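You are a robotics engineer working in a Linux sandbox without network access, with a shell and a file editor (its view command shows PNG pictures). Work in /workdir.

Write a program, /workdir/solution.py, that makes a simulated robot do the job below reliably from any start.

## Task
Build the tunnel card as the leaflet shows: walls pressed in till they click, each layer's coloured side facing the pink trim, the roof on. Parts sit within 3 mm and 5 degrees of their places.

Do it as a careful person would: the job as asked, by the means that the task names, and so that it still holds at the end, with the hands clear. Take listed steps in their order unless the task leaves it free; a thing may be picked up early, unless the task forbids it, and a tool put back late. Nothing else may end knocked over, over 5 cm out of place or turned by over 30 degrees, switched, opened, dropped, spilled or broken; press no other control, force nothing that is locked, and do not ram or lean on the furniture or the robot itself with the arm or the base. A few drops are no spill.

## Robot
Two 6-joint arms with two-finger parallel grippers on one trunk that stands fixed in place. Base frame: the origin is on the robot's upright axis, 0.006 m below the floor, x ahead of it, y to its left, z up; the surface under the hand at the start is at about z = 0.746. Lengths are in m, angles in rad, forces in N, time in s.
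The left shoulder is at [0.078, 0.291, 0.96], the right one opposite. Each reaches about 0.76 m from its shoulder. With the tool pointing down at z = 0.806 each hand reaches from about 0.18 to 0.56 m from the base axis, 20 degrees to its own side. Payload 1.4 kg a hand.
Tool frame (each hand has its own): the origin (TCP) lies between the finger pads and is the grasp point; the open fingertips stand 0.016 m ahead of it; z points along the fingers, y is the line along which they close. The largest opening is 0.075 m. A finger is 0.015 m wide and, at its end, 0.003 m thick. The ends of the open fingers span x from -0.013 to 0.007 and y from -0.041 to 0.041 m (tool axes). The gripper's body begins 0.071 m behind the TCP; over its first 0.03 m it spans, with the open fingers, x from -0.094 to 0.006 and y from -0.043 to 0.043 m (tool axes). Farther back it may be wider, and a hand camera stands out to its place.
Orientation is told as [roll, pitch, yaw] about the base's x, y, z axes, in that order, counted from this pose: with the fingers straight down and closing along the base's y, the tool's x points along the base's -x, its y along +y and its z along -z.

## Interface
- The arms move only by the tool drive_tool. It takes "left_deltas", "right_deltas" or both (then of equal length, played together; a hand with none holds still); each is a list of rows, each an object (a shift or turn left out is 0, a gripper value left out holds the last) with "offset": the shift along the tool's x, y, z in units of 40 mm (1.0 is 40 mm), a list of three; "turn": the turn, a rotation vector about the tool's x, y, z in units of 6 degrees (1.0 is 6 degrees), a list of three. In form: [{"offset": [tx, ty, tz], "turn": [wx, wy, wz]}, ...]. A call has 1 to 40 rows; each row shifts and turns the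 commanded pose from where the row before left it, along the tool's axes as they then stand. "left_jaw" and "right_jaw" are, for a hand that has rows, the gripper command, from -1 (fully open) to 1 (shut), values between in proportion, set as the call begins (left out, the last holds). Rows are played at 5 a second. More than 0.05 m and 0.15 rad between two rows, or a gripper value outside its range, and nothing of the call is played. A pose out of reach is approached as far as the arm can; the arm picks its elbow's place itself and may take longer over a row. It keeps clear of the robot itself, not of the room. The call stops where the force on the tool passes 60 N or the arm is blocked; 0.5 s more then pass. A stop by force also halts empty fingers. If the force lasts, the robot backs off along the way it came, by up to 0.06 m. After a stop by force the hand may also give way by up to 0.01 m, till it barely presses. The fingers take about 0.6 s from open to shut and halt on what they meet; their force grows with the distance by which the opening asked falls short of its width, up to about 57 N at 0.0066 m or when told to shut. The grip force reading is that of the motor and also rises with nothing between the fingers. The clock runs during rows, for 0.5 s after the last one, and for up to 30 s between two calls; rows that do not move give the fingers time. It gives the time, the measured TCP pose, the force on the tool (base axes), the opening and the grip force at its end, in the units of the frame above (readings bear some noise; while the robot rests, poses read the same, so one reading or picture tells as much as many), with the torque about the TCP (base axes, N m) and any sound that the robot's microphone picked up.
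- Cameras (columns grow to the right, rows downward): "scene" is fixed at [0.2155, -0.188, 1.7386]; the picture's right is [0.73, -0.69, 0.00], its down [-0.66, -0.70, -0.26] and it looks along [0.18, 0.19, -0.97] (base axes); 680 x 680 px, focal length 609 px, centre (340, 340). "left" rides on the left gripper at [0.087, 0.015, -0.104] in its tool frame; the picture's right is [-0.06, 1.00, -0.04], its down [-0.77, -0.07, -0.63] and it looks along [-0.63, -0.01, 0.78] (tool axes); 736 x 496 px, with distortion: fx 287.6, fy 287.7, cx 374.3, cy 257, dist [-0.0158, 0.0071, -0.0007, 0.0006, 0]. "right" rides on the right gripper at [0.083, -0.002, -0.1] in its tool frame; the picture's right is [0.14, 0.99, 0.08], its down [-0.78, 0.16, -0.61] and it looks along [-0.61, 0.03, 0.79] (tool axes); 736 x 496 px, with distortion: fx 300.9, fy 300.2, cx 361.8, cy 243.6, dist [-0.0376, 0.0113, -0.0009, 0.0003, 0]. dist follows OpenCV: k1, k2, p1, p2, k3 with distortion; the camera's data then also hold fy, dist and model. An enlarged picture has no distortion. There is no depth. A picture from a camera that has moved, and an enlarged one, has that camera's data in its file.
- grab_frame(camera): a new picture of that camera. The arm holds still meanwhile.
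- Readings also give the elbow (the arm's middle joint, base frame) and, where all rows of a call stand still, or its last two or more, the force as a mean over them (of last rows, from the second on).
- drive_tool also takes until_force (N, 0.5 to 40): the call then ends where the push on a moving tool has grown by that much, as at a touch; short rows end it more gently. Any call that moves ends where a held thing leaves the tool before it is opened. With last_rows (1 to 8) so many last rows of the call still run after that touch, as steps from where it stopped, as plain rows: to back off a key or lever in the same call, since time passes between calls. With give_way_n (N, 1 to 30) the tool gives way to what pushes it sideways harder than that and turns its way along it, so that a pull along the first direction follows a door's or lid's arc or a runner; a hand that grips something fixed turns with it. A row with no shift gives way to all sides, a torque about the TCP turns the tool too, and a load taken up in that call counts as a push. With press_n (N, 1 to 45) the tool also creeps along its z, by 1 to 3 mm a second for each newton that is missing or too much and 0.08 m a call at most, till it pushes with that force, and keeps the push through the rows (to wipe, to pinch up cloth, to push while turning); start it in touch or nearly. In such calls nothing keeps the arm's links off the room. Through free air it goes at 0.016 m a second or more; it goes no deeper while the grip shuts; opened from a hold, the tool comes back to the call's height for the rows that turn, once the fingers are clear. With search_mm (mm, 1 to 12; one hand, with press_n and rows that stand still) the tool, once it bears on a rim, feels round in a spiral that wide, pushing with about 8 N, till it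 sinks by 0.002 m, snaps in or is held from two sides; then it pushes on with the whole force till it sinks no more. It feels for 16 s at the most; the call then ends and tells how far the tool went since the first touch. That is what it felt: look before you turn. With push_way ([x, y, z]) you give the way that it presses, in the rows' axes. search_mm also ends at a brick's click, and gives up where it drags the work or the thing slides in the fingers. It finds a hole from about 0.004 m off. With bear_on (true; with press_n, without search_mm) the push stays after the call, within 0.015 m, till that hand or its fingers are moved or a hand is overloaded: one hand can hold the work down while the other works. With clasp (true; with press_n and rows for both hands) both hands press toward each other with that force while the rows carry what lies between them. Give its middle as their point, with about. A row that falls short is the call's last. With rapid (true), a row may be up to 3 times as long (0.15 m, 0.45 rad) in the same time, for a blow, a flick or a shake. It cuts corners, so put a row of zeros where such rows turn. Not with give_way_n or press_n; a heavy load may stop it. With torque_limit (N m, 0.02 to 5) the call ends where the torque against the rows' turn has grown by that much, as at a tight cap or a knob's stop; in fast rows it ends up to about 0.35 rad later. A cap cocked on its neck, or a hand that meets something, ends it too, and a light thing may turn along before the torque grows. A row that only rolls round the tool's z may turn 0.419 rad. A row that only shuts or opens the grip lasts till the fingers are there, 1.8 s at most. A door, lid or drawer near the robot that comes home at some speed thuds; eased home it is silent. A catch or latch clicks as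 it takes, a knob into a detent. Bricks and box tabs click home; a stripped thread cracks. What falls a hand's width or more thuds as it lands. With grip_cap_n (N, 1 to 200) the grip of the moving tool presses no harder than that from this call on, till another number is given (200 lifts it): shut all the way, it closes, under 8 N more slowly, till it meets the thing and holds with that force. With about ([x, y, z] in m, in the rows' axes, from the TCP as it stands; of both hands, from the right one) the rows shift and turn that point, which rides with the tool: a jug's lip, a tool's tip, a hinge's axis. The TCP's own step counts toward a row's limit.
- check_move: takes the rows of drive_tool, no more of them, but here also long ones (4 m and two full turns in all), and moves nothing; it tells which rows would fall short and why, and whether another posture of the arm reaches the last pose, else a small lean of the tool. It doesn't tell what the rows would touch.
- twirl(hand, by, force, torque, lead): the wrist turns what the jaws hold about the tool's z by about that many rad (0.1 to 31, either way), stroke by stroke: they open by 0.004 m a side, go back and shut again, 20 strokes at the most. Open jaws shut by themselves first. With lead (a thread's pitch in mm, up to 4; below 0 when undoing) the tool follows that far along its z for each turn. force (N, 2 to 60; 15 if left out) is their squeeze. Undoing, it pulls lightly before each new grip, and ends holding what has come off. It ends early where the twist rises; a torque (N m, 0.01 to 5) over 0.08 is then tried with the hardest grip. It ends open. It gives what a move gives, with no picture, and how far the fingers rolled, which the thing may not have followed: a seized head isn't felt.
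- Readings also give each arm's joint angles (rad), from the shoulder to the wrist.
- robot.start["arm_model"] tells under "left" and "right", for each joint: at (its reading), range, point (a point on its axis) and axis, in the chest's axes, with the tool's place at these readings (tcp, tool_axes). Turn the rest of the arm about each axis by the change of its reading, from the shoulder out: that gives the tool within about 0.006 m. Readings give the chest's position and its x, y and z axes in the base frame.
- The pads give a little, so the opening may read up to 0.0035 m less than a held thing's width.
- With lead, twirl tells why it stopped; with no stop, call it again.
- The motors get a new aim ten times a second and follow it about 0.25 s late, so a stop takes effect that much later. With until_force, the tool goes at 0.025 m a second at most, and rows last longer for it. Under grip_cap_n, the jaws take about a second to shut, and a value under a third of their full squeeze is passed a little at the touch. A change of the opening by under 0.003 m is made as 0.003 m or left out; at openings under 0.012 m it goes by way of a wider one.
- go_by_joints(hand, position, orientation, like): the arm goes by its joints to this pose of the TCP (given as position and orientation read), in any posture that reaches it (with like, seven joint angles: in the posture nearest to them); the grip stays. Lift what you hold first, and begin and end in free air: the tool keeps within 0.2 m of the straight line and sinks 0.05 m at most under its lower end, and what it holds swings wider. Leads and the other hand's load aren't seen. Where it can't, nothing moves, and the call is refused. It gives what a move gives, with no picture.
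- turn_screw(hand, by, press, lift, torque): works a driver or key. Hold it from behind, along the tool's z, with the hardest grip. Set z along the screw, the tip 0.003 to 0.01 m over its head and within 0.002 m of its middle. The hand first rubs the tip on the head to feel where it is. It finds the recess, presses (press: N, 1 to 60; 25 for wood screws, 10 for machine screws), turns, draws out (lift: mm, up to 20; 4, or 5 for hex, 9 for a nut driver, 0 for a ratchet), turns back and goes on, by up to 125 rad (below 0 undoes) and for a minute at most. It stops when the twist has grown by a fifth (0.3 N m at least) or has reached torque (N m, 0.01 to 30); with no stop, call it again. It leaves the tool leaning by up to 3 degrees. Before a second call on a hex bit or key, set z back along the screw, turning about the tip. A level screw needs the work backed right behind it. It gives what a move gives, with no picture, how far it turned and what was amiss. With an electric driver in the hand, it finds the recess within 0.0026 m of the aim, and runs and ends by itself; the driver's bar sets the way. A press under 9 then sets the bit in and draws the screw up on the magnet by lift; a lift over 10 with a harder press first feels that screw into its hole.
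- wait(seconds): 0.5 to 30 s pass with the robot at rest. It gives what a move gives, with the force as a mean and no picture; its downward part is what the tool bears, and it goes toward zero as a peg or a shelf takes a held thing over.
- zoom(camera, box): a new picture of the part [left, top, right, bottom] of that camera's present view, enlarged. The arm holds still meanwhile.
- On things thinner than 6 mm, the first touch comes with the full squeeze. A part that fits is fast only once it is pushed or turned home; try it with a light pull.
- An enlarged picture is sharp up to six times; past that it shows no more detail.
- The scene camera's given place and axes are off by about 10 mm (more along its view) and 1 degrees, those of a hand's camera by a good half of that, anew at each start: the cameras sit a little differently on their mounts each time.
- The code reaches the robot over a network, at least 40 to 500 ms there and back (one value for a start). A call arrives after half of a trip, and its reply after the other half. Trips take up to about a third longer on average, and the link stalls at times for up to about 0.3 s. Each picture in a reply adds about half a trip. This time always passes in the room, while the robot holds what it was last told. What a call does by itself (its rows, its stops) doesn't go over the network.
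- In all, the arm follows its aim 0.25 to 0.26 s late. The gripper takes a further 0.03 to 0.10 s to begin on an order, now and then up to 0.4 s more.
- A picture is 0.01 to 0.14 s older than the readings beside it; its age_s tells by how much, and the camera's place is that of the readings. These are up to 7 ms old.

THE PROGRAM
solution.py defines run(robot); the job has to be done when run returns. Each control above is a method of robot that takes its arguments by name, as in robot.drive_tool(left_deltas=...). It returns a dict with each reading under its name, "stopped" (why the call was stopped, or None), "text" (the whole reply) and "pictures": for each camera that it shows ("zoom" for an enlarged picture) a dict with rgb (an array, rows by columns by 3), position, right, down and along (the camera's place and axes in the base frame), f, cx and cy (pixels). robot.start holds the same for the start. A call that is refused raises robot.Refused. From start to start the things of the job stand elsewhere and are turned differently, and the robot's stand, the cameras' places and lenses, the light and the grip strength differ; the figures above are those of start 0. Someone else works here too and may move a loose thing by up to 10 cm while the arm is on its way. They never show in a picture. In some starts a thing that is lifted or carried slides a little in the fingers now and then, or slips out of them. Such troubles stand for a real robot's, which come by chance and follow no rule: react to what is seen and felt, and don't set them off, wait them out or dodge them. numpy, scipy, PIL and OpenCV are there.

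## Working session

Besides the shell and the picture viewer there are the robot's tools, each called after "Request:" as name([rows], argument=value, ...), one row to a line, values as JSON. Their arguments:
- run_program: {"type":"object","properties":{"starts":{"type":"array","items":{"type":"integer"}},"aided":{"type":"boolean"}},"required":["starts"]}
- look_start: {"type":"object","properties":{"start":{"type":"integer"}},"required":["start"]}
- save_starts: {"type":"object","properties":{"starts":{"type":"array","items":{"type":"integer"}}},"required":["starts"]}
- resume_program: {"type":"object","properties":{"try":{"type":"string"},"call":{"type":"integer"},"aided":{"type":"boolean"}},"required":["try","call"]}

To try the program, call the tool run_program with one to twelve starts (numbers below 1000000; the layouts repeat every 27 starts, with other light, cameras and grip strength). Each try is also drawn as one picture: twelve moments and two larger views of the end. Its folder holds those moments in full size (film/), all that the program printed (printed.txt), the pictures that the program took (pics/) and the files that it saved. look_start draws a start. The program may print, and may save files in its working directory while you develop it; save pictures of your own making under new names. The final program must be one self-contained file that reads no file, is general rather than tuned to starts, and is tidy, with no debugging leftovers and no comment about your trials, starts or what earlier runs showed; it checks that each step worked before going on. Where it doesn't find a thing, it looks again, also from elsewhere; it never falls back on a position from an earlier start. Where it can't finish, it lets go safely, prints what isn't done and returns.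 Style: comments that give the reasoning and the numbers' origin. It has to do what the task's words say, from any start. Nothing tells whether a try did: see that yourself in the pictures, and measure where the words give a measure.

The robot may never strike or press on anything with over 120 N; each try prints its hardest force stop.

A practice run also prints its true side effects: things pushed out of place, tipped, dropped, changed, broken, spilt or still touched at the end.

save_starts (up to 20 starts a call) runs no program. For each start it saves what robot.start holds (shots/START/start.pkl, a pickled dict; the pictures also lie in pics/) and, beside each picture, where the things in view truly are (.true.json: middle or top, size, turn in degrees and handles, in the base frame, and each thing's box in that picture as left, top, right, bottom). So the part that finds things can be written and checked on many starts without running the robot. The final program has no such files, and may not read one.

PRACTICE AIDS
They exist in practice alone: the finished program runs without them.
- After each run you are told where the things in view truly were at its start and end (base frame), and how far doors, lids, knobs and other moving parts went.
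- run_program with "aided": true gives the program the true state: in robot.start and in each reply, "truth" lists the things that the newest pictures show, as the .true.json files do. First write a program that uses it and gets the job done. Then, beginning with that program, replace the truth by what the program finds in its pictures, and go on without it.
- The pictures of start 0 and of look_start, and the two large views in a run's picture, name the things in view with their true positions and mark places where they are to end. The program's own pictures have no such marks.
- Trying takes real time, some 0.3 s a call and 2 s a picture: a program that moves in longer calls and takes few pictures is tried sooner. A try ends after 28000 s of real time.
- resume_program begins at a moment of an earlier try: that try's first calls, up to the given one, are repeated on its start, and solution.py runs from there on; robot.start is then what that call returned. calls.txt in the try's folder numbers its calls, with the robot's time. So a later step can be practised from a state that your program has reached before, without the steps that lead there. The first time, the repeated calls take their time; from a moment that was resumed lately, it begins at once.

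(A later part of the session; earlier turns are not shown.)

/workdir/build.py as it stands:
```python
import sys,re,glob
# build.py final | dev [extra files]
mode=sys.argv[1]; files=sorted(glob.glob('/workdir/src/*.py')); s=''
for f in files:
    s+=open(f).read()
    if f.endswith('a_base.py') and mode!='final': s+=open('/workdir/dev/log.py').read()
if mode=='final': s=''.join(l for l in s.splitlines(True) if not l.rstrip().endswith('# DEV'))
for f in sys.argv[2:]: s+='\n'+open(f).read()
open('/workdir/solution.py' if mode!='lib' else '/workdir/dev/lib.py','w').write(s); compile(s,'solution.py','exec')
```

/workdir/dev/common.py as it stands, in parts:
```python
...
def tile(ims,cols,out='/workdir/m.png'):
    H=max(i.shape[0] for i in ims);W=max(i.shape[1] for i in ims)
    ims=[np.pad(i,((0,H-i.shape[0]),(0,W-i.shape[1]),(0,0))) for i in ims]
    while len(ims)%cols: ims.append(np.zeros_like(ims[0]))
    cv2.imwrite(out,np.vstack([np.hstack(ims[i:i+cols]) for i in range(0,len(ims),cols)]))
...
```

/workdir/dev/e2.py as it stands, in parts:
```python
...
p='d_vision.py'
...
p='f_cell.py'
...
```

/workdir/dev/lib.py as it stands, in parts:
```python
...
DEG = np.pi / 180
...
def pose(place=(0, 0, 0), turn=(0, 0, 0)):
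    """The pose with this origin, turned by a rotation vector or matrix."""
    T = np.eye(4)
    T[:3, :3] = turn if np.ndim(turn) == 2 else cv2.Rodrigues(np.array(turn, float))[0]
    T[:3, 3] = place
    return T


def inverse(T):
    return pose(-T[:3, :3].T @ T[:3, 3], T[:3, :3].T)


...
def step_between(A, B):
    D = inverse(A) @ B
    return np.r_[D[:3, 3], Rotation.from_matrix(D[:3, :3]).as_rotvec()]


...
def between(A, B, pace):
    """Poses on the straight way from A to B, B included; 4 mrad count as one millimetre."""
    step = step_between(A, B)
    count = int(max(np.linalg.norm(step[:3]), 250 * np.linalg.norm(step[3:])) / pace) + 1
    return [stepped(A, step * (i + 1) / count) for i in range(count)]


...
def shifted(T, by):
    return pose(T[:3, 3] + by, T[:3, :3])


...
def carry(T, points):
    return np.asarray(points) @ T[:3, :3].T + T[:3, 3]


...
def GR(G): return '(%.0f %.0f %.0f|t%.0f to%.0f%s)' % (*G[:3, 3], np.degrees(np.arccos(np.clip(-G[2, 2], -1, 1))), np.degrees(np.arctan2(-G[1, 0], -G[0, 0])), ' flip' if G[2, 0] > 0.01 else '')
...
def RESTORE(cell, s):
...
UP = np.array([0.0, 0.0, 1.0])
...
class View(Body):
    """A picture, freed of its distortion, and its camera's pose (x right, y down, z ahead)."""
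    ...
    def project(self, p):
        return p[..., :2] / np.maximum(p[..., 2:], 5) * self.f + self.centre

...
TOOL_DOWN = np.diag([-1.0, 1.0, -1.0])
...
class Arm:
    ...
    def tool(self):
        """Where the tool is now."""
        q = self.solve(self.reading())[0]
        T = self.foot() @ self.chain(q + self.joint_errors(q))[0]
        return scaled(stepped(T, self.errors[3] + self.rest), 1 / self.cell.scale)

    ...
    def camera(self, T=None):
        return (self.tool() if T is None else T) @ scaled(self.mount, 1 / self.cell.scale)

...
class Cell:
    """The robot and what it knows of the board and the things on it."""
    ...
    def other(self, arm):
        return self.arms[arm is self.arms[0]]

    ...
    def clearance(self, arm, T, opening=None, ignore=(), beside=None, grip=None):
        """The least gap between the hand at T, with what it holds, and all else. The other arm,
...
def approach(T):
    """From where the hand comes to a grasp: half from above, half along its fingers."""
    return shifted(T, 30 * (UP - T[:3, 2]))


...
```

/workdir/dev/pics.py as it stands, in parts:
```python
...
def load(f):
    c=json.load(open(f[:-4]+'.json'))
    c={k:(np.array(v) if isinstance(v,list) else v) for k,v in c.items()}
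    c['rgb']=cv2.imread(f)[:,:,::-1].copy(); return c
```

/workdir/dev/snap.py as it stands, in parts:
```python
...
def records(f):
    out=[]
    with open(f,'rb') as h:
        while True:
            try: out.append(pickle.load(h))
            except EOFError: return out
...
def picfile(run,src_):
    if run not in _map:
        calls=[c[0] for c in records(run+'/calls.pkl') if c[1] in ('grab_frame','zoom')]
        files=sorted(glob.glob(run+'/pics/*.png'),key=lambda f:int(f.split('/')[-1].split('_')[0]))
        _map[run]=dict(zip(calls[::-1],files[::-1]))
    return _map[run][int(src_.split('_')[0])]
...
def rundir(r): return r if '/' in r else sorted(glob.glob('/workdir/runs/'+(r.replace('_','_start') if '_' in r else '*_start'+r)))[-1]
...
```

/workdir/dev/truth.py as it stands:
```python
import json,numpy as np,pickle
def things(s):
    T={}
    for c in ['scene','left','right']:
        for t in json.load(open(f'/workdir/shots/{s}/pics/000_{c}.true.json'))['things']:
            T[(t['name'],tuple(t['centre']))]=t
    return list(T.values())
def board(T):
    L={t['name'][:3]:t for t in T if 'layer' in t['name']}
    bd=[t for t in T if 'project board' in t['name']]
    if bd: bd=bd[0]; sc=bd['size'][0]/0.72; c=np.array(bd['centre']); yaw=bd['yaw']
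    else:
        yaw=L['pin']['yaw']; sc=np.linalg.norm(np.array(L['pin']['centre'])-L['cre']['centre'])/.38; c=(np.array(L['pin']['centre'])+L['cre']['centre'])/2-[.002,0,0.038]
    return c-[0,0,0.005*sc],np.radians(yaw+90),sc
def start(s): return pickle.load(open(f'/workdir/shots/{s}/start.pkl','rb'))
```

```bash
cd /workdir && cat lg.sh sl.sh; ./sl.sh 047_70 300 440 | cut -c1-220 | head -90
```

```text
#!/bin/bash
# lg.sh RUN [from to] [extra filter]
f=$(ls -d /workdir/runs/${1/_/_start})/log.txt
awk -v a=${2:-0} -v b=${3:-99999} '$1>=a && $1<=b' $f | grep -v -E "${4:-travel|hunt|glance|locate|peck|down|press|colour|mount}" | sed -E 's/ +/ /g; s/\[ /[/g; s/ \]/]/g' | cut -c1-200
#!/bin/bash
/workdir/lg.sh $1 ${2:-0} ${3:-9999} "${4:-travel|locate}" | cut -d' ' -f1,3- | sed -E 's/([0-9]\.[0-9])[0-9]( |$|\])/\1\2/g; s/[][(),]//g'
300 glance left 0.874 -0.0 0.0 -0.6 -0.1 -0.0 -0.3 0.994
303 closed 2.6 0.3 -0.1 0.0 0.1 0.2 -0.0
307 glance right 0.924 0.0 -0.5 -1.2 0.0 -0.2 0. 0.994
308 glance left 0.892 -0.4 0.1 -0.0 0.1 -0.1 0.0 0.994
308 watch cream layer 0.745 0.4 -1.2 28.3 -0.1 -0.8 -0.4 slid 0.0 -1.1 -0.7 0.2 -0.0 -0.0 base -0.0 0.4 -0.2
311 watch cream layer 0.924 -1.5 1.8 2.1 0.4 0.1 -0.0 slid 0.0 -1.7 -0.7 0.1 -0.1 -0.0 base -0.0 0.2 -0.2
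312 peck 3.1 -0.2 0.5 3.1 0.2 -0.0 0.0 -2.0 2.0 -1.0
313 peck 2.9 0.1 0.4 2.8 0.1 -0.0 0.1 -5.4 2.1 -0.6
314 peck 1.7 0.4 0.2 1.7 0.1 -0.1 0.0 -5.9 3.0 -1.2
315 peck 0.1 0.1 -0.0 -0.5 0.1 -0.0 -0.0 3.4 -2.7 1.1
316 peck -1.5 2.0 -1.9 -1.5 -0.8 -0.3 0.0 10.7 -5.9 2.3
317 peck -3.1 2.6 -2.3 -2.1 -0.8 -0.5 0.0 8.3 -3.3 3.6
322 watch cream layer 0.954 1.3 2.7 7.3 -0.2 0.5 0.0 slid -0.3 1.3 0.6 -0.0 0.1 0.0 base -0.1 -0.0 -0.1
323 peck 4.0 -0.0 2.2 0.9 0.1 0.2 0.0 10.1 -4.2 1.9
324 peck 4.0 -0.4 0.8 0.6 0.1 0.2 0.0 6.4 -2.7 -0.6
325 peck 1.3 -0.2 -0.1 1.3 0.0 0.0 -0.0 4.7 -2.7 1.5
326 peck -0.3 -0.1 -0.0 -0.1 -0.0 -0.0 -0.0 4.4 -2.5 1.4
327 peck -1.9 0.2 -0.1 -1.2 -0.0 -0.0 -0.0 2.3 -0.8 1.2
328 peck -3.5 0.7 -0.3 -2.2 -0.0 -0.1 0.0 0.7 -0.3 2.1
329 peck -5.1 0.1 -0.1 -6.0 -0.0 -0.0 0.0 5.5 -2.9 1.3
331 watch cream layer 0.931 0.6 0.2 -6.3 -0.0 0. 0.0 slid -0.3 0.4 -0.3 -0.0 0.2 -0. base -0.1 -0.0 -0.1
331 IN cream layer 1
334 glance left 0.876 -0.5 -0.2 1.4 -0.0 -0.2 -0.1 0.994
335 glance right 0.916 0.5 -0.6 0.3 -0.0 -0.0 -0.0 0.994
337 scan 0.9 0.9 0.5 0.4 0.4 0.4 0.4 0.4 0.4 0.4 0.4 0.4 0.4
337 BOW cream layer 0.064
337 PLACED cream layer 0.9 0.0 0.1 0.0 0. 0. 0.0 base -0.1 0.3 -0.1
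337 plan roof 7.587 right 0 -20 11|t40 to90
340 glance right 0.769 -0.9 1.2 -0.4 -0.0 0.5 -0.1 0.994
342 TEXT 'stops so far: 1 the hardest at 67 N' 'stopped in row 3 right hand: the force on the tool passed its limit at 67 N the readings are from after the stop; the commanded pose is now 
342 TROUBLE the right arm was stopped in row 3 right hand: the force on the tool passed its limit at 67 N the readings are from after the stop; the commanded pose is now the measured one
344 TEXT 'stops so far: 1 the hardest at 67 N' None
345 TEXT 'stops so far: 1 the hardest at 67 N' None
346 TEXT 'stops so far: 1 the hardest at 67 N' None
347 glance right 0.894 0.9 -0.7 0.9 -0.1 -0.1 0.1 0.994
348 TEXT 'stops so far: 1 the hardest at 67 N' None
349 glance right 0.857 -0.7 0.0 0.6 0.2 -0.2 0.1 0.994
350 TEXT 'stops so far: 1 the hardest at 67 N' None
351 glance right 0.917 0.2 -1.1 -1.5 -0.1 0.0 -0.0 0.994
351 hunt roof 0.599 0.963 89.7 -239.2 8.1 0.1 0.0 -157.5
351 hunt roof 0.583 0.963 89.7 -239.2 8.1 0.1 0.1 -157.4
351 hunt roof 0.451 0.963 89.7 -239.2 8.1 0.1 -0.0 -157.5
351 hunt roof 0.434 0.968 89.8 -239.2 8.0 0.2 0.1 -157.4
351 hunt roof 0.422 0.661 80.3 -215.9 7.8 0.2 0.0 -157.5
351 plan roof 6.5 right 0 0 11|t48 to90
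352 TEXT 'stops so far: 1 the hardest at 67 N' None
353 TEXT 'stops so far: 1 the hardest at 67 N' None
354 glance right 0.719 -0.4 0.5 2.3 0. -0.0 -0.1 0.994
355 TEXT 'stops so far: 1 the hardest at 67 N' None
356 TEXT 'stops so far: 1 the hardest at 67 N' None
357 TEXT 'stops so far: 1 the hardest at 67 N' None
358 TEXT 'stops so far: 1 the hardest at 67 N' None
358 closed 57.6 -0.5 -0.6 -0.2 0.2 0.1 -0.2
359 TEXT 'stops so far: 1 the hardest at 67 N' None
360 TEXT 'stops so far: 1 the hardest at 67 N' None
361 TEXT 'stops so far: 1 the hardest at 67 N' None
362 TEXT 'stops so far: 1 the hardest at 67 N' None
363 glance left 0.904 0.5 0.8 -1.5 -0.1 0.4 0.2 0.994
364 glance right 0.918 0.0 0.5 -1.8 0.0 0.0 0.1 0.994
364 watch roof 0.916 14.0 -6.6 8.4 -5.1 -2.5 0.1 slid -0.1 -1.4 2.5 -0.1 -0.0 0.0 base -2.9 1.5 -2.4
365 TEXT 'stops so far: 1 the hardest at 67 N' None
366 TEXT 'stops so far: 1 the hardest at 67 N' None
367 TEXT 'stops so far: 1 the hardest at 67 N' None
368 glance left 0.897 -0.0 -0.3 0.1 -0.0 -0.0 0.0 0.994
369 glance right 0.724 -0.4 -1.0 -0.4 0.0 0.0 0.0 0.994
369 watch roof 0.939 11.3 -4.7 1.6 -0.0 -2.4 -1.4 slid -0.0 0.1 -1.7 4.7 0.2 0.1 base -3.0 1.6 -2.5
370 TEXT 'stops so far: 1 the hardest at 67 N' None
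372 watch roof 0.862 16.8 0.5 1.7 -0.1 -3.3 -2.4 slid 0.0 -0.4 3.6 1.1 0.3 0.0 base -3.2 1.9 -2.4
373 TEXT 'stops so far: 1 the hardest at 67 N' None
373 peck 2.0 14.9 2.1 2. -0.1 -3.0 -1.2 1.4 -2.2 10.4
374 TEXT 'stops so far: 1 the hardest at 67 N' None
375 TEXT 'stops so far: 1 the hardest at 67 N' None
376 TEXT 'stops so far: 1 the hardest at 67 N' None
378 watch roof 0.741 16.3 3.4 -0.3 -0.0 -0.3 -1.8 slid -0.3 -0.1 1.0 0.9 3.8 0.6 base -3.5 3.4 -2.3
379 TEXT 'stops so far: 1 the hardest at 67 N' None
379 peck -1.9 16.2 3.6 -0.4 0.1 -0.9 -1.4 1.2 -0.8 13.4
380 TEXT 'stops so far: 1 the hardest at 67 N' None
381 TEXT 'stops so far: 1 the hardest at 67 N' None
382 TEXT 'stops so far: 1 the hardest at 67 N' None
384 watch roof 0.8 19.1 4.4 0.7 -0. -2.6 -1.8 slid -0.3 1.4 0.1 0.1 5.4 0.8 base -1.7 7.2 -2.3
385 TEXT 'stops so far: 1 the hardest at 67 N' None
385 peck -0.9 16.3 3.3 1.1 0.3 -3.8 -0.3 1.6 2.1 8.7
386 TEXT 'stops so far: 1 the hardest at 67 N' None
386 peck -0.9 6.1 -0.3 0.6 -0.4 -1.4 -0.0 1.4 1.1 8.4
387 TEXT 'stops so far: 1 the hardest at 67 N' None
387 peck -2.5 5.0 -0.4 -0.0 -0.3 -1.2 0.0 -0.4 0.2 9.3
388 TEXT 'stops so far: 1 the hardest at 67 N' None
389 TEXT 'stops so far: 1 the hardest at 67 N' None
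390 TEXT 'stops so far: 1 the hardest at 67 N' None
392 watch roof 0.234 16.5 2.0 -2.3 0.1 -7.4 -3.1 slid -1.0 -1.4 -1.1 1.1 0.4 0.2 base -4.7 7.5 -1.8
```

```bash
cd /workdir && cat dev/st.py; cat dev/ed.py; ls dev runs | head -150
```

```text
# st.py RUN a b arm [thing]: readings per call
from snap import *
from lib import *
run=rundir(sys.argv[1]); a,b=int(sys.argv[2]),int(sys.argv[3]); h=sys.argv[4]; ST=dict(records(run+'/states.pkl'))
for n,name,k,o in records(run+'/calls.pkl'):
    if a<=n<=b and name=='drive_tool' and h+'_deltas' in k:
        t=o.get('truth',[]); t=t['things'] if isinstance(t,dict) else t
        cmd=ST[n]['arms'][h=='right']['command'][:3,3] if n in ST else 0; p=np.array(o[h+'_position'])*1000
        print(n,len(k[h+'_deltas']),p.round(0),'lag',(cmd-p).round(0),'F',np.round(o[h+'_force']),'op%.1f'%(o[h+'_opening']*1000),*[(np.round(np.array(x['centre'])*1000),x['tilt']) for x in t if any(w in x['name'] for w in sys.argv[5:])])
def sub(p,old,new,cnt=1):
    p='/workdir/src/'+p; s=open(p).read(); assert old in s,(p,old); open(p,'w').write(s.replace(old,new,cnt))
def cut(p,a,b,new):
    p='/workdir/src/'+p; s=open(p).read(); i=s.index(a); j=s.index(b,i+1) if b else len(s); open(p,'w').write(s[:i]+new+s[j:])
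dev:
aik.py
common.py
crop.py
dims.py
downs.py
e.py
e1.py
e2.py
ed.py
exp_head.py
fake.py
fin.py
help.py
kin.py
lag.py
lib.py
log.py
m.png
pics.py
pk.py
plot.py
replay.py
resume.py
snap.py
st.py
stiff.py
stiff2.py
sum.py
t1.py
t2.py
t3.py
t4.py
t5.py
t6.py
t7.py
t8.py
tr.py
truth.py
x1.py
x2.py
x3.py
xh.py
xp.py

runs:
002_start1
004_start5
004_start6
005_start5
005_start6
006_start0
007_start6
008_start3
008_start4
009_start6
010_start1
010_start14
011_start0
011_start1
012_start0
012_start1
013_start0
013_start1
014_start0
014_start16
014_start2
014_start7
015_start0
016_start0
017_start0
018_start0
018_start11
018_start14
018_start18
018_start3
018_start7
018_start8
018_start9
019_start18
020_start8
021_start0
022_start0
023_start0
024_start0
025_start7
026_start0
027_start7
028_start10
028_start12
028_start13
028_start15
028_start17
028_start19
028_start20
028_start21
029_start18
030_start0
031_start22
032_start22
033_start22
034_start22
035_start17
036_start0
037_start0
038_start17
039_start22
039_start23
039_start24
039_start25
039_start26
039_start37
039_start39
039_start40
039_start41
039_start42
039_start43
039_start46
040_start26
041_start26
042_start26
043_start26
044_start26
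045_start26
046_start24
047_start54
047_start62
047_start65
047_start66
047_start68
047_start70
047_start72
047_start74
047_start75
047_start76
047_start78
047_start80
```

```bash
cd /workdir && cat dev/log.py | head -70; cd dev; python3 st.py 047_70 336 372 right roof; python3 - <<'E'
from snap import *
from lib import *
run=rundir('047_70')
for n,name,k,o in records(run+'/calls.pkl'):
    if 339<=n<=343 or 359<=n<=361:
        print(n,name,[l for l in o['text'].split('\n') if not l.startswith(('left','chest','time','truth'))][:14] if 'text' in o else o.keys())
E
```

```text
import pickle, time, traceback
np.set_printoptions(precision=2, suppress=True, linewidth=250)
DEV = dict(calls=0, t=0.0, n=0)
def LOG(*a):
    with open('log.txt', 'a') as f:
        print('%d %.0fs' % (DEV['calls'], DEV['t']), *[round(float(x), 3) if isinstance(x, (float, np.floating)) else x for x in a], file=f)
def SIX(T): return step_between(np.eye(4), T) / [1, 1, 1, DEG, DEG, DEG]
def SNAP(tag, views, bodies):
    DEV['n'] += 1
    with open('snaps.pkl', 'ab') as f:
        pickle.dump(dict(tag=tag, call=DEV['calls'], views=[(v.T, [(v.src, np.packbits(v.usable))]) for v in views], bodies=[(b.name, b.T) for b in bodies]), f)
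class Spy:
    def __init__(s, robot): s.r = robot; s.start = robot.start; s.Refused = robot.Refused
    def __getattr__(s, name):
        def call(**k):
            if 'cell' in DEV:
                with open('states.pkl', 'ab') as f: pickle.dump((DEV['calls'], STATE(DEV['cell'])), f)
            DEV['calls'] += 1
            o = getattr(s.r, name)(**k)
            DEV['t'] = o.get('time', DEV['t'])
            for c, d in o.get('pictures', {}).items(): d['src'] = '%03d_%s' % (DEV['calls'], c)
            if name not in ('zoom', 'grab_frame'):
                extra = [l for l in o['text'].split('\n') if not l.startswith(('time', 'left_', 'right_', 'chest', 'left joints', 'right joints'))]
                if extra or o['stopped']: LOG('  TEXT', extra, o['stopped'])
            with open('calls.pkl', 'ab') as f: pickle.dump((DEV['calls'], name, k, {a: b for a, b in o.items() if a != 'pictures'}), f)
            return o
        return call
def GR(G): return '(%.0f %.0f %.0f|t%.0f to%.0f%s)' % (*G[:3, 3], np.degrees(np.arccos(np.clip(-G[2, 2], -1, 1))), np.degrees(np.arctan2(-G[1, 0], -G[0, 0])), ' flip' if G[2, 0] > 0.01 else '')
def STATE(cell):
    return dict(stand=cell.stand, scale=cell.scale, base=cell.base.T, sight=[(a.name, q, T) for a, q, T in cell.sightings],
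                arms=[dict({k: getattr(a, k) for k in ('mount', 'command', 'errors', 'rest', 'grip')}, grasp=a.grasp and tuple(a.grasp), held=a.held and a.held.name) for a in cell.arms],
                parts=[(p.kind, p.name, p.T, p.place, p.placed, p.clicked, p.arm and p.arm.name) for p in cell.parts])
def RESTORE(cell, s):
    cell.stand, cell.scale, cell.base.T = s['stand'], s['scale'], s['base']; cell.parts = []
    cell.sightings = [(cell.arms[a == 'right'], q, T) for a, q, T in s['sight']]
    for kind, name, T, place, placed, *more in s['parts']:
        p = Part(kind, name, (0, 0, 0), place[:3, 3]); p.T, p.placed = T, placed; cell.parts.append(p)
        if more: p.clicked, p.arm = more[0], more[1] and cell.arms[more[1] == 'right']
        if kind == 'layer': p.shape, p.colour = [(layer_shape(l[1]), l[2]) for l in LAYERS if l[0] in name][0]
    for a, d in zip(cell.arms, s['arms']):
        vars(a).update(d); a.held = next((p for p in cell.parts if p.name == d['held']), None)
        if a.held: a.held.arm = a
        a.grasp = Grasp(*d['grasp']) if d.get('grasp') else Grasp(inverse(a.grip), d['width'], 0) if d.get('width') else None
339 20 [ 569. -321.  828.] lag [15. -7. -3.] F [-10.  -2.   9.] op74.6 (array([ 594., -361.,  771.]), 0)
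341 11 [ 563. -307.  784.] lag [ 27. -39. -13.] F [-7. -4. 43.] op74.6 (array([ 594., -361.,  771.]), 0)
342 3 [ 555. -294.  787.] lag [0. 0. 0.] F [-4. -1. 12.] op74.6 (array([ 586., -350.,  788.]), 19)
345 15 [ 263. -293.  967.] lag [ -3. -11.  20.] F [ 0. -1. -3.] op74.6 (array([ 588., -355.,  771.]), 0)
346 10 [ 497. -352.  971.] lag [ 0. -3.  3.] F [-7.  1. -2.] op74.6 (array([ 588., -355.,  771.]), 0)
348 6 [ 478. -304.  953.] lag [-2. -3. 10.] F [ 6. -0.  2.] op74.6 (array([ 588., -355.,  771.]), 0)
350 12 [ 491. -451.  963.] lag [ 2. -3. -6.] F [-5.  2. -2.] op74.6 (array([ 588., -355.,  771.]), 0)
353 19 [ 591. -349.  823.] lag [-7. 11. -1.] F [-8. -2.  2.] op74.6 (array([ 588., -355.,  771.]), 0)
355 10 [ 600. -374.  776.] lag [-9. 18. -3.] F [-6. -1.  1.] op74.6 (array([ 588., -355.,  771.]), 0)
356 2 [ 593. -361.  770.] lag [-9. 18.  1.] F [ 0.  0. -2.] op74.6 (array([ 588., -355.,  771.]), 0)
357 2 [ 592. -357.  772.] lag [-10.  18.   2.] F [ 2. -0. -1.] op74.6 (array([ 588., -355.,  771.]), 0)
358 4 [ 590. -357.  773.] lag [-9. 18.  0.] F [-4. -0. -0.] op57.6 (array([ 587., -356.,  773.]), 0)
359 6 [ 599. -370.  798.] lag [-7. 13.  2.] F [ 0. -0. -3.] op57.6 (array([ 595., -368.,  796.]), 5)
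360 40 [ 542. -164.  899.] lag [-10.   4.  18.] F [-6. -0. -0.] op57.6 (array([ 539., -168.,  902.]), 7)
361 10 [ 527. -121.  878.] lag [-11.   5.  22.] F [2. 1. 1.] op57.6 (array([ 526., -122.,  879.]), 6)
366 3 [ 524. -118.  873.] lag [-10.   4.  25.] F [ 8.  1. -1.] op57.6 (array([ 524., -121.,  872.]), 2)
370 4 [ 529. -113.  869.] lag [-16.  -0.  10.] F [-1. -6. 13.] op57.6 (array([ 530., -115.,  873.]), 3)
339 drive_tool ['right_position: [0.5692, -0.3213, 0.8282]', 'right_orientation: [-0.139, -0.636, -1.112]', 'right_force: [-9.5, -2.1, 9.4]', 'right_wrist_torque: [1.26, 0.26, 0.54]', 'right_opening: 0.0746', 'right_grasp_force: 0.0', 'right_joint angles: [0.089, 1.033, 0.0, 0.916, 1.087, 2.211, 1.211]', 'right_elbow: [0.3059, -0.2781, 1.095]', "right joints allow a turn about the tool's z of: [0.698, -0.873]"]
340 grab_frame ['taken']
341 drive_tool ['right_position: [0.5632, -0.3072, 0.7843]', 'right_orientation: [-0.093, -0.415, -1.122]', 'right_force: [-7.1, -3.9, 43.0]', 'right_wrist_torque: [5.41, 1.63, 0.24]', 'right_opening: 0.0746', 'right_grasp_force: 0.1', 'right_joint angles: [0.047, 1.089, 0.0, 0.941, 1.031, 1.99, 1.173]', 'right_elbow: [0.3141, -0.288, 1.0821]', "right joints allow a turn about the tool's z of: [0.698, -0.873]"]
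342 drive_tool ['right_position: [0.5552, -0.2945, 0.7871]', 'right_orientation: [-0.098, -0.325, -1.082]', 'right_force: [-3.6, -1.3, 12.3]', 'right_wrist_torque: [1.6, 0.5, 0.2]', 'right_opening: 0.0746', 'right_grasp_force: 0.1', 'right_joint angles: [0.045, 1.089, 0.0, 0.923, 1.079, 1.904, 1.136]', 'right_elbow: [0.3141, -0.288, 1.0821]', "right joints allow a turn about the tool's z of: [0.873, -3.316]", 'stops so far: 1, the hardest at 67 N', 'stopped in row 3 (right hand): the force on the tool passed its limit at 67 N (the readings are from after the stop); the commanded pose is now the measured one']
343 grab_frame ['taken']
359 drive_tool ['right_position: [0.5986, -0.3698, 0.7976]', 'right_orientation: [-0.039, -0.922, -1.213]', 'right_force: [0.2, -0.5, -3.3]', 'right_wrist_torque: [0.03, -0.03, 0.0]', 'right_opening: 0.0576', 'right_grasp_force: 51.1', 'right_joint angles: [0.063, 1.052, 0.0, 1.114, 0.665, 2.454, 1.145]', 'right_elbow: [0.3089, -0.2849, 1.0909]', "right joints allow a turn about the tool's z of: [0.873, -3.316]", 'stops so far: 1, the hardest at 67 N']
360 drive_tool ['right_position: [0.5421, -0.1644, 0.8989]', 'right_orientation: [-0.084, -0.768, 1.058]', 'right_force: [-5.6, -0.3, -0.4]', 'right_wrist_torque: [0.03, -0.05, -0.05]', 'right_opening: 0.0576', 'right_grasp_force: 50.7', 'right_joint angles: [0.161, 0.527, 0.0, 1.602, 0.405, 1.061, -0.698]', 'right_elbow: [0.211, -0.2752, 1.188]', "right joints allow a turn about the tool's z of: [2.793, -1.222]", 'stops so far: 1, the hardest at 67 N']
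361 drive_tool ['right_position: [0.5271, -0.1206, 0.8784]', 'right_orientation: [0.012, -0.739, 1.487]', 'right_force: [2.4, 1.3, 1.0]', 'right_wrist_torque: [-0.04, 0.01, -0.02]', 'right_opening: 0.0576', 'right_grasp_force: 50.6', 'right_joint angles: [0.213, 0.785, 0.0, 1.197, 0.913, 0.867, -1.189]', 'right_elbow: [0.2621, -0.2561, 1.1469]', "right joints allow a turn about the tool's z of: [3.316, -0.698]", 'stops so far: 1, the hardest at 67 N']
```

```bash
cd /workdir && ls runs/047_start70 runs/047_start70/film; ls runs/047_start70/pics | grep -E '^(33[89]|34[0-5])'; cat dev/snap.py; cat dev/lib.py | head -5
```

```text
runs/047_start70:
calls.pkl
calls.txt
film
film.png
log.txt
pics
printed.txt
snaps.pkl
solution.py
states.pkl

runs/047_start70/film:
00_0s.png
01_24s.png
02_69s.png
03_91s.png
04_134s.png
05_171s.png
06_246s.png
07_311s.png
08_422s.png
09_521s.png
10_648s.png
11_684s.png
340_left.json
340_left.png
# snap.py RUN [index|tag ...] [-k picture] : overlays of snapshots
import sys; sys.path.insert(0,'/workdir/dev')
from common import *
import subprocess
subprocess.run(['python3','/workdir/build.py','lib'])
import lib; g=vars(lib)
def records(f):
    out=[]
    with open(f,'rb') as h:
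        while True:
            try: out.append(pickle.load(h))
            except EOFError: return out
_sh={}
def shape(n):
    if n not in _sh:
        _sh[n]=lib.board_shape() if n=='board' else lib.base_shape() if n=='base' else lib.wall_shape() if 'wall' in n else lib.roof_shape() if 'roof' in n else lib.layer_shape(None if 'orange' in n else 'oval' if 'cream' in n else 'frame')
    return _sh[n]
_map={}
def picfile(run,src_):
    if run not in _map:
        calls=[c[0] for c in records(run+'/calls.pkl') if c[1] in ('grab_frame','zoom')]
        files=sorted(glob.glob(run+'/pics/*.png'),key=lambda f:int(f.split('/')[-1].split('_')[0]))
        _map[run]=dict(zip(calls[::-1],files[::-1]))
    return _map[run][int(src_.split('_')[0])]
def restore(run,s):
    views=[]
    for T,pics in s['views']:
        src_,us=pics[-1]
        p=lib.View(T,load(picfile(run,src_))); p.src=src_; p.usable=np.unpackbits(us)[:p.usable.size].reshape(p.usable.shape); views.append(p)
    return views,[lib.Body(T,shape(n),n) for n,T in s['bodies']]
def rundir(r): return r if '/' in r else sorted(glob.glob('/workdir/runs/'+(r.replace('_','_start') if '_' in r else '*_start'+r)))[-1]
if __name__=='__main__':
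    import argparse
    ap=argparse.ArgumentParser(); ap.add_argument('run'); ap.add_argument('idx',nargs='*',type=int); ap.add_argument('-k',type=int,default=-1); ap.add_argument('-s',type=float,default=1); ap.add_argument('-c',type=int,default=2); ap.add_argument('-v',type=int,nargs='*'); ap.add_argument('-raw',action='store_true')
    a=ap.parse_args(); run=rundir(a.run); S=records(run+'/snaps.pkl')
    if not a.idx: print([(i,s['tag'],s['call']) for i,s in enumerate(S)]); sys.exit()
    ims=[]
    for i in a.idx:
        views,bodies=restore(run,S[i])
        for j,v in enumerate(views):
            if a.v and j not in a.v: continue
            im=overlay(g,v,[] if a.raw else bodies,a.k,a.s*736/v.size[0]); cv2.putText(im,f"{i} {S[i]['tag']} {v.src}",(5,15),0,0.5,(0,255,255),1); ims.append(im)
    tile(ims,min(a.c,len(ims)))
from collections import namedtuple
from functools import lru_cache
from itertools import permutations, product

import cv2
```

```bash
cd /workdir/dev && cat replay.py | head -30; cat > t9.py <<'E'
# t9.py: lag / torque after travels (free air), over all runs given
from snap import *
from lib import *
import re
rows=[]
for run in sorted(sum([glob.glob('/workdir/runs/%s_*'%r) for r in sys.argv[1:]],[])):
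    ST=dict(records(run+'/states.pkl')); C={c[0]:c for c in records(run+'/calls.pkl')}
    for l in open(run+'/log.txt'):
        w=l.split()
        if len(w)>3 and w[2]=='travel':
            n=int(w[0])+1; h=w[3]
            while n in C and len(C[n][2].get(h+'_deltas',[]))==40 and n+1 in C and h+'_deltas' in C[n+1][2]: n+=1
            if n not in ST or n not in C: continue
            o=C[n][3]; cmd=ST[n]['arms'][h=='right']['command']
            R=Rotation.from_euler('xyz',o[h+'_orientation']).as_matrix(); T=pose(np.array(o[h+'_position'])*1000,R@TOOL_DOWN)
            s=step_between(cmd,T)
            rows.append((run[-11:],n,h,np.linalg.norm(s[:3]),np.linalg.norm(s[3:])/DEG,np.linalg.norm(o[h+'_wrist_torque']),np.linalg.norm(o[h+'_force']),o[h+'_force'][2]))
A=np.array([r[3:] for r in rows]); print(len(A)); print(np.percentile(A,[1,50,90,99,99.7,100],axis=0).round(2))
for r in rows:
    if r[3]>5 or r[4]>2 or r[5]>0.6: print(r[:3],np.round(r[3:],2))
E
python3 t9.py 047 039 | head -70
```

```text
# replay.py RUN : rerun the run's own program offline on its recorded replies, writing states.pkl (for old runs)
from snap import *
import truth,os
run=rundir(sys.argv[1]); C=records(run+'/calls.pkl'); n=int(sys.argv[1].split('_')[1]); st=truth.start(n)
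os.makedirs('/tmp/rp',exist_ok=True); os.chdir('/tmp/rp'); G={}; exec(open(run+'/solution.py').read(),G); out=open(run+'/states.pkl','wb')
class R:
    start=st; i=0
    def __getattr__(s,name):
        def call(**k):
            pickle.dump((s.i,lib.STATE(cell)),out); out.flush()
            c=C[s.i]; s.i+=1; assert c[1]==name,(s.i,name); o=dict(c[3])
            if name in('zoom','grab_frame'): o['pictures']={'zoom' if name=='zoom' else k['camera']:load(picfile(run,'%d_'%c[0]))}
            return o
        return call
cell=G['Cell'](R()); G['build'](cell)
1313
[[  0.36   0.16   0.02   0.83  -4.1 ]
 [  2.03   0.49   0.07   4.48  -0.1 ]
 [  3.5    0.72   0.1    8.68   2.18]
 [ 12.89   1.04   0.14  11.95   2.9 ]
 [ 27.67   6.47   0.16  13.08   3.2 ]
 [205.57  47.95   1.4   14.18   9.4 ]]
('039_start41', 131, 'left') [ 5.03  0.43  0.11  7.66 -1.3 ]
('039_start41', 337, 'left') [ 5.25  0.47  0.11  5.87 -1.1 ]
('039_start42', 287, 'left') [ 5.43  0.22  0.07  4.54 -2.6 ]
('039_start43', 84, 'left') [ 5.12  0.7   0.1   6.47 -0.6 ]
('039_start43', 169, 'right') [205.57  47.95   0.09   1.75  -1.6 ]
('039_start43', 180, 'right') [115.49  32.56   0.06   8.3    2.3 ]
('047_start68', 200, 'left') [ 5.22  0.87  0.09  5.67 -4.1 ]
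('047_start70', 339, 'right') [17.09  6.35  1.4  13.53  9.4 ]
('047_start70', 345, 'right') [23.4   6.29  0.07  3.02 -2.9 ]
('047_start70', 346, 'right') [ 4.34  6.21  0.05  7.3  -1.5 ]
('047_start70', 348, 'right') [10.8   5.64  0.09  6.77  2.2 ]
('047_start70', 350, 'right') [ 6.95  6.5   0.04  5.47 -1.5 ]
('047_start70', 353, 'right') [12.89  5.72  0.07  8.    1.7 ]
('047_start70', 361, 'right') [25.16  6.21  0.05  2.91  1.  ]
('047_start70', 366, 'right') [27.36  5.82  0.09  7.78 -0.9 ]
('047_start70', 395, 'right') [27.62  6.59  0.09  6.71 -0.9 ]
('047_start70', 403, 'right') [29.55  6.23  0.07  2.45 -1.  ]
('047_start70', 411, 'right') [28.47  6.47  0.04  7.5  -1.7 ]
('047_start72', 394, 'left') [ 5.11  0.6   0.05  1.55 -0.9 ]
('047_start72', 395, 'right') [ 5.27  0.32  0.09  7.93 -1.3 ]
('047_start75', 116, 'right') [ 5.16  1.03  0.16 12.22 -4.7 ]
('047_start75', 141, 'right') [12.83  0.49  0.09  9.7   0.7 ]
('047_start75', 153, 'right') [14.25  0.58  0.06  1.71 -1.  ]
('047_start75', 160, 'right') [14.07  0.58  0.06  3.05 -1.1 ]
('047_start75', 168, 'right') [13.92  0.72  0.08  5.34 -1.1 ]
('047_start75', 191, 'right') [12.58  0.88  0.07  7.01 -1.  ]
('047_start75', 203, 'right') [14.46  0.56  0.03  2.13 -1.4 ]
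('047_start76', 174, 'right') [5.35 0.64 0.04 7.72 0.7 ]
('047_start76', 358, 'right') [ 5.93  0.88  0.11  4.15 -1.1 ]
('047_start76', 380, 'right') [ 5.12  0.62  0.1  13.71 -0.2 ]
```

```bash
cd /workdir/dev && python3 - <<'E'
from snap import *
run=rundir('047_70')
f=picfile(run,'343_scene'); print(f)
im=cv2.imread(f); print(im.shape)
f2=picfile(run,'340_right'); im2=cv2.imread(f2)
a=cv2.resize(im[150:400,280:530],None,fx=2.6,fy=2.6,interpolation=cv2.INTER_CUBIC)
b=np.zeros((650,736,3),np.uint8); b[:496]=im2
cv2.imwrite('/workdir/m.png',np.hstack([a,b]))
E
```

```text
/workdir/runs/047_start70/pics/386_scene.png
(680, 680, 3)
```

View /workdir/m.png

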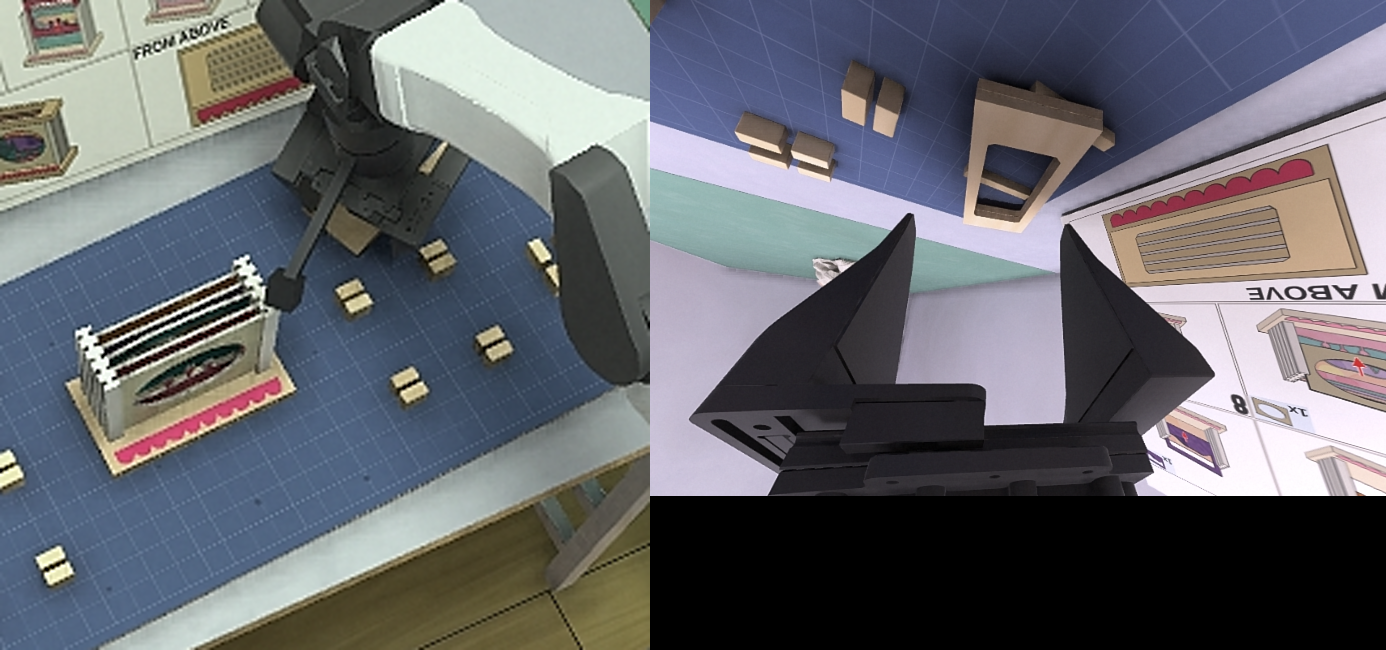

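```bash
cd /workdir/dev && cat fake.py | head -40; cat > t10.py <<'E'
from snap import *
from lib import *
import truth
run=rundir('047_70'); ST=dict(records(run+'/states.pkl')); C={c[0]:c for c in records(run+'/calls.pkl')}
class R: start=truth.start(16)
cell=Cell(R())
for n in (339,340,341,342):
    RESTORE(cell,ST[n]); cell.state=[C[i][3] for i in range(n,0,-1) if 'right_position' in C[i][3]][0]; arm=cell.arms[1]
    T=arm.tool(); cam=arm.camera(); w=cell.parts[1]
    print(n,'clear',cell.clearance(arm,T),'cam in wall',carry(inverse(w.T),cam[:3,3]))
    for c in [(-25,-6,105),(-25,6,105),(-15,-6,105),(0,-6,105)]:
        print('   corner in cam',c,carry(inverse(cam)@w.T,c),' in tool rel cam', carry(inverse(T)@w.T,c)-arm.mount[:3,3])
RESTORE(cell,ST[338]); arm=cell.arms[1]; p=cell.parts[-1]
for g in p.grasps:
    if GR(g.T).startswith('(0 -20 11|t40 to90'):
        for t in p.turns:
            T=p.T@t@g.T
            print([cell.clearance(arm,X,75) for X in (T,shifted(T,28*UP),approach(T))],[round(cell.clearance(arm,X,75),1) for X in between(approach(T),T,5)],carry(inverse(w.T),arm.camera(approach(T))[:3,3]))
print(arm.mount)
E
python3 t10.py; grep -E '^33[7-9] .*travel' ../runs/047_start70/log.txt
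```

```text
# offline planning test with a kinematic robot and perfect knowledge
import sys; sys.path.insert(0,'/workdir/dev')
from snap import *
from lib import *
import truth
class Fake:
    class Refused(Exception): pass
    def __init__(s,st):
        s.start=st; s.st={k:v for k,v in st.items() if k!='pictures'}; s.n=0; s.rows=0
    def drive_tool(s,**k):
        s.n+=1
        for h in ('left','right'):
            if h+'_deltas' not in k: continue
            T=pose(np.array(s.st[h+'_position'])*1000,Rotation.from_euler('xyz',s.st[h+'_orientation']).as_matrix()@TOOL_DOWN)
            for r in k[h+'_deltas']:
                o,w=np.array(r.get('offset',(0,0,0)))*40,np.array(r.get('turn',(0,0,0)))*6*DEG; s.rows+=1
                assert np.linalg.norm(o)<50 and np.linalg.norm(w)<.15,(o,w)
                T=stepped(T,np.r_[o,w])
            s.st[h+'_position']=T[:3,3]/1000; s.st[h+'_orientation']=Rotation.from_matrix(T[:3,:3]@TOOL_DOWN).as_euler('xyz')
            if h+'_jaw' in k: s.st[h+'_opening']=(1-k[h+'_jaw'])*.0375 or s.width/1000
        return dict(s.st,stopped=None,text='heard: snap')
def make(n,dx=0,dy=0):
    st=truth.start(n); T=truth.things(n); c,yaw,sc=truth.board(T); rb=Fake(st); cell=Cell(rb); cell.scale=sc; cell.stand=inverse(pose(c*1000+(dx,dy,0),UP*yaw))
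    cell.glance=lambda a,**k:type("V",(),dict(sure=True)); cell.calibrate_mount=lambda a:True
    def hunt(part,*a):
        for t in T:
            p=carry(inverse(pose(c*1000,UP*yaw)),np.array(t['centre'])*1000)/sc
            if part.kind in t['name'] and 'tunnel' in t['name']+'tunnel'*('grooved' in t['name']) and p[1]*part.T[1,3]>0:
                part.T=pose((p[0],p[1],part.T[2,3]),UP*((t['yaw']*DEG-yaw+np.pi)%np.pi-np.pi/2))
        return 1
    lib.hunt=hunt; return rb,cell
import collections
lib.still_there=lambda *a:True; lib.watch=lambda *a:1; lib.face_colour=lambda c,l,v:np.array(lib.LAYERS[[2,4,1,0,3][lib.LAYER_STANDS.index(tuple(l.T[:2,3]))]][2]); lib.close_ups=lambda *a:0; lib.find_at_seat=lambda c,p:(setattr(p,"T",c.seat(p)),1)[1]; lib.measure_tunnel=lambda *a:collections.defaultdict(lambda:1); lib.SNAP=lambda *a:None
_take=lib.take
def take(cell,part,arm,grasp,*a): cell.robot.width=grasp.width*cell.scale; return _take(cell,part,arm,grasp,*a)
lib.take=take
_ho=lib.hand_over
def ho(cell,giver,place,grasp): cell.robot.width=grasp.width*cell.scale; return _ho(cell,giver,place,grasp)
lib.hand_over=ho
_dn=lib.draw_nearer
339 clear 1.6818799606876738 cam in wall [  8.4  -37.67 102.62]
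   corner in cam (-25, -6, 105) [-12.4  -11.45 -42.89]  in tool rel cam [ 33.69 -18.14 -26.86]
   corner in cam (-25, 6, 105) [ -6.23 -13.81 -52.91]  in tool rel cam [ 42.26 -13.36 -33.76]
   corner in cam (-15, -6, 105) [ -3.88  -9.21 -38.17]  in tool rel cam [ 30.08  -9.   -25.01]
   corner in cam (0, -6, 105) [  8.91  -5.84 -31.08]  in tool rel cam [ 24.68   4.72 -22.23]
340 clear 2.235680845706252 cam in wall [  7.67 -38.01 104.01]
   corner in cam (-25, -6, 105) [-11.03 -12.72 -42.54]  in tool rel cam [ 34.61 -16.81 -25.87]
   corner in cam (-25, 6, 105) [ -4.76 -15.06 -52.5 ]  in tool rel cam [ 43.15 -11.92 -32.74]
   corner in cam (-15, -6, 105) [ -2.56 -10.45 -37.74]  in tool rel cam [ 30.93  -7.71 -23.96]
   corner in cam (0, -6, 105) [ 10.15  -7.04 -30.53]  in tool rel cam [ 25.41   5.95 -21.11]
341 clear -1.8750147390199312 cam in wall [  2.78 -35.28  83.72]
   corner in cam (-25, -6, 105) [ -7.54  -0.76 -44.99]  in tool rel cam [ 27.   -12.98 -35.28]
   corner in cam (-25, 6, 105) [ -0.87  -5.35 -53.85]  in tool rel cam [ 36.7   -7.69 -39.93]
   corner in cam (-15, -6, 105) [  0.76   2.19 -40.26]  in tool rel cam [ 22.8   -4.02 -33.83]
   corner in cam (0, -6, 105) [ 13.2    6.62 -33.16]  in tool rel cam [ 16.51   9.42 -31.66]
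342 clear -4.393160920528608 cam in wall [ -6.34 -29.59  95.21]
   corner in cam (-25, -6, 105) [ -1.32  -8.63 -30.41]  in tool rel cam [ 25.26  -5.49 -19.32]
   corner in cam (-25, 6, 105) [  5.8  -13.82 -38.56]  in tool rel cam [ 35.08   0.29 -23.09]
   corner in cam (-15, -6, 105) [  6.72  -5.12 -25.62]  in tool rel cam [ 20.55   3.25 -18.16]
   corner in cam (0, -6, 105) [ 18.78   0.16 -18.43]  in tool rel cam [ 13.48  16.37 -16.42]
[np.float64(3.2092242182608857), np.float64(14.337815632777609), np.float64(4.092744691477044)] [np.float64(5.6), np.float64(7.1), np.float64(8.6), np.float64(10.1), np.float64(11.6), np.float64(13.1), np.float64(10.2), np.float64(8.5), np.float64(8.2), np.float64(8.2), np.float64(7.6), np.float64(3.2)] [ 27.67 -40.55  93.94]
[np.float64(2.681404950054193), np.float64(14.337815632777609), np.float64(27.77294515176972)] [np.float64(26.4), np.float64(25.1), np.float64(23.7), np.float64(20.6), np.float64(16.7), np.float64(13.2), np.float64(10.2), np.float64(8.5), np.float64(8.2), np.float64(8.2), np.float64(5.4), np.float64(2.7)] [ 143.98 -323.88   93.48]
[[  0.12  -0.79  -0.6   70.31]
 [  0.99   0.06   0.12  -6.2 ]
 [ -0.06  -0.61   0.79 -92.05]
 [  0.     0.     0.     1.  ]]
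337 505s travel left 24 0 [-238.97  405.28  234.71]
338 515s travel right 12 0 [  82.32 -207.84   72.24]
```

```bash
cd /workdir/dev && cat > t11.py <<'E'
from snap import *
from lib import *
import truth
ims=[]
for R_,N in (('047_70',16),('047_54',0)):
  run=rundir(R_); ST=dict(records(run+'/states.pkl')); C={c[0]:c for c in records(run+'/calls.pkl')}
  class R: start=truth.start(N)
  cell=Cell(R()); k=0; last=-99
  for n,c in C.items():
    if c[1]!='grab_frame' or c[2]['camera']=='scene' or n not in ST or n<40 or n-last<25: continue
    RESTORE(cell,ST[n]); cell.state=[C[i][3] for i in range(n,0,-1) if 'right_position' in C[i][3]][0]
    me=cell.arms[c[2]['camera']=='right']; ot=cell.other(me)
    M=inverse(me.camera())@ot.camera()
    if M[2,3]<60 or np.linalg.norm(M[:3,3])>330: continue
    v=View(me.camera(),load(picfile(run,'%d_'%n))); uv=v.project(M[:3,3])
    if not (40<uv[0]<690 and 40<uv[1]<450): continue
    o=(uv-40).astype(int); im=np.ascontiguousarray(np.clip((v.rgb[o[1]:o[1]+80,o[0]:o[0]+80,::-1]/255)**.55*255,0,255).astype(np.uint8)); im=cv2.resize(im,None,fx=4,fy=4,interpolation=cv2.INTER_CUBIC)
    P=lambda p:tuple(((v.project(carry(M,p))-o+.5)*4).astype(int).tolist())
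    cv2.line(im,P((0,0,0)),P((0,0,-30)),(0,0,255),1); cv2.circle(im,P((0,0,0)),3,(0,255,0),1)
    cv2.circle(im,P((0,0,-13)),int(4*19*v.f[0]*np.linalg.norm(M[:3,3])**.5/carry(M,(0,0,-13))[2]**1.5),(0,255,255),1)
    cv2.putText(im,f'{n} {ot.name}',(3,12),0,.4,(255,255,255)); ims.append(im); last=n; k+=1
    if k==4: break
tile(ims,4)
E
python3 t11.py
```

```text
(no output)
```

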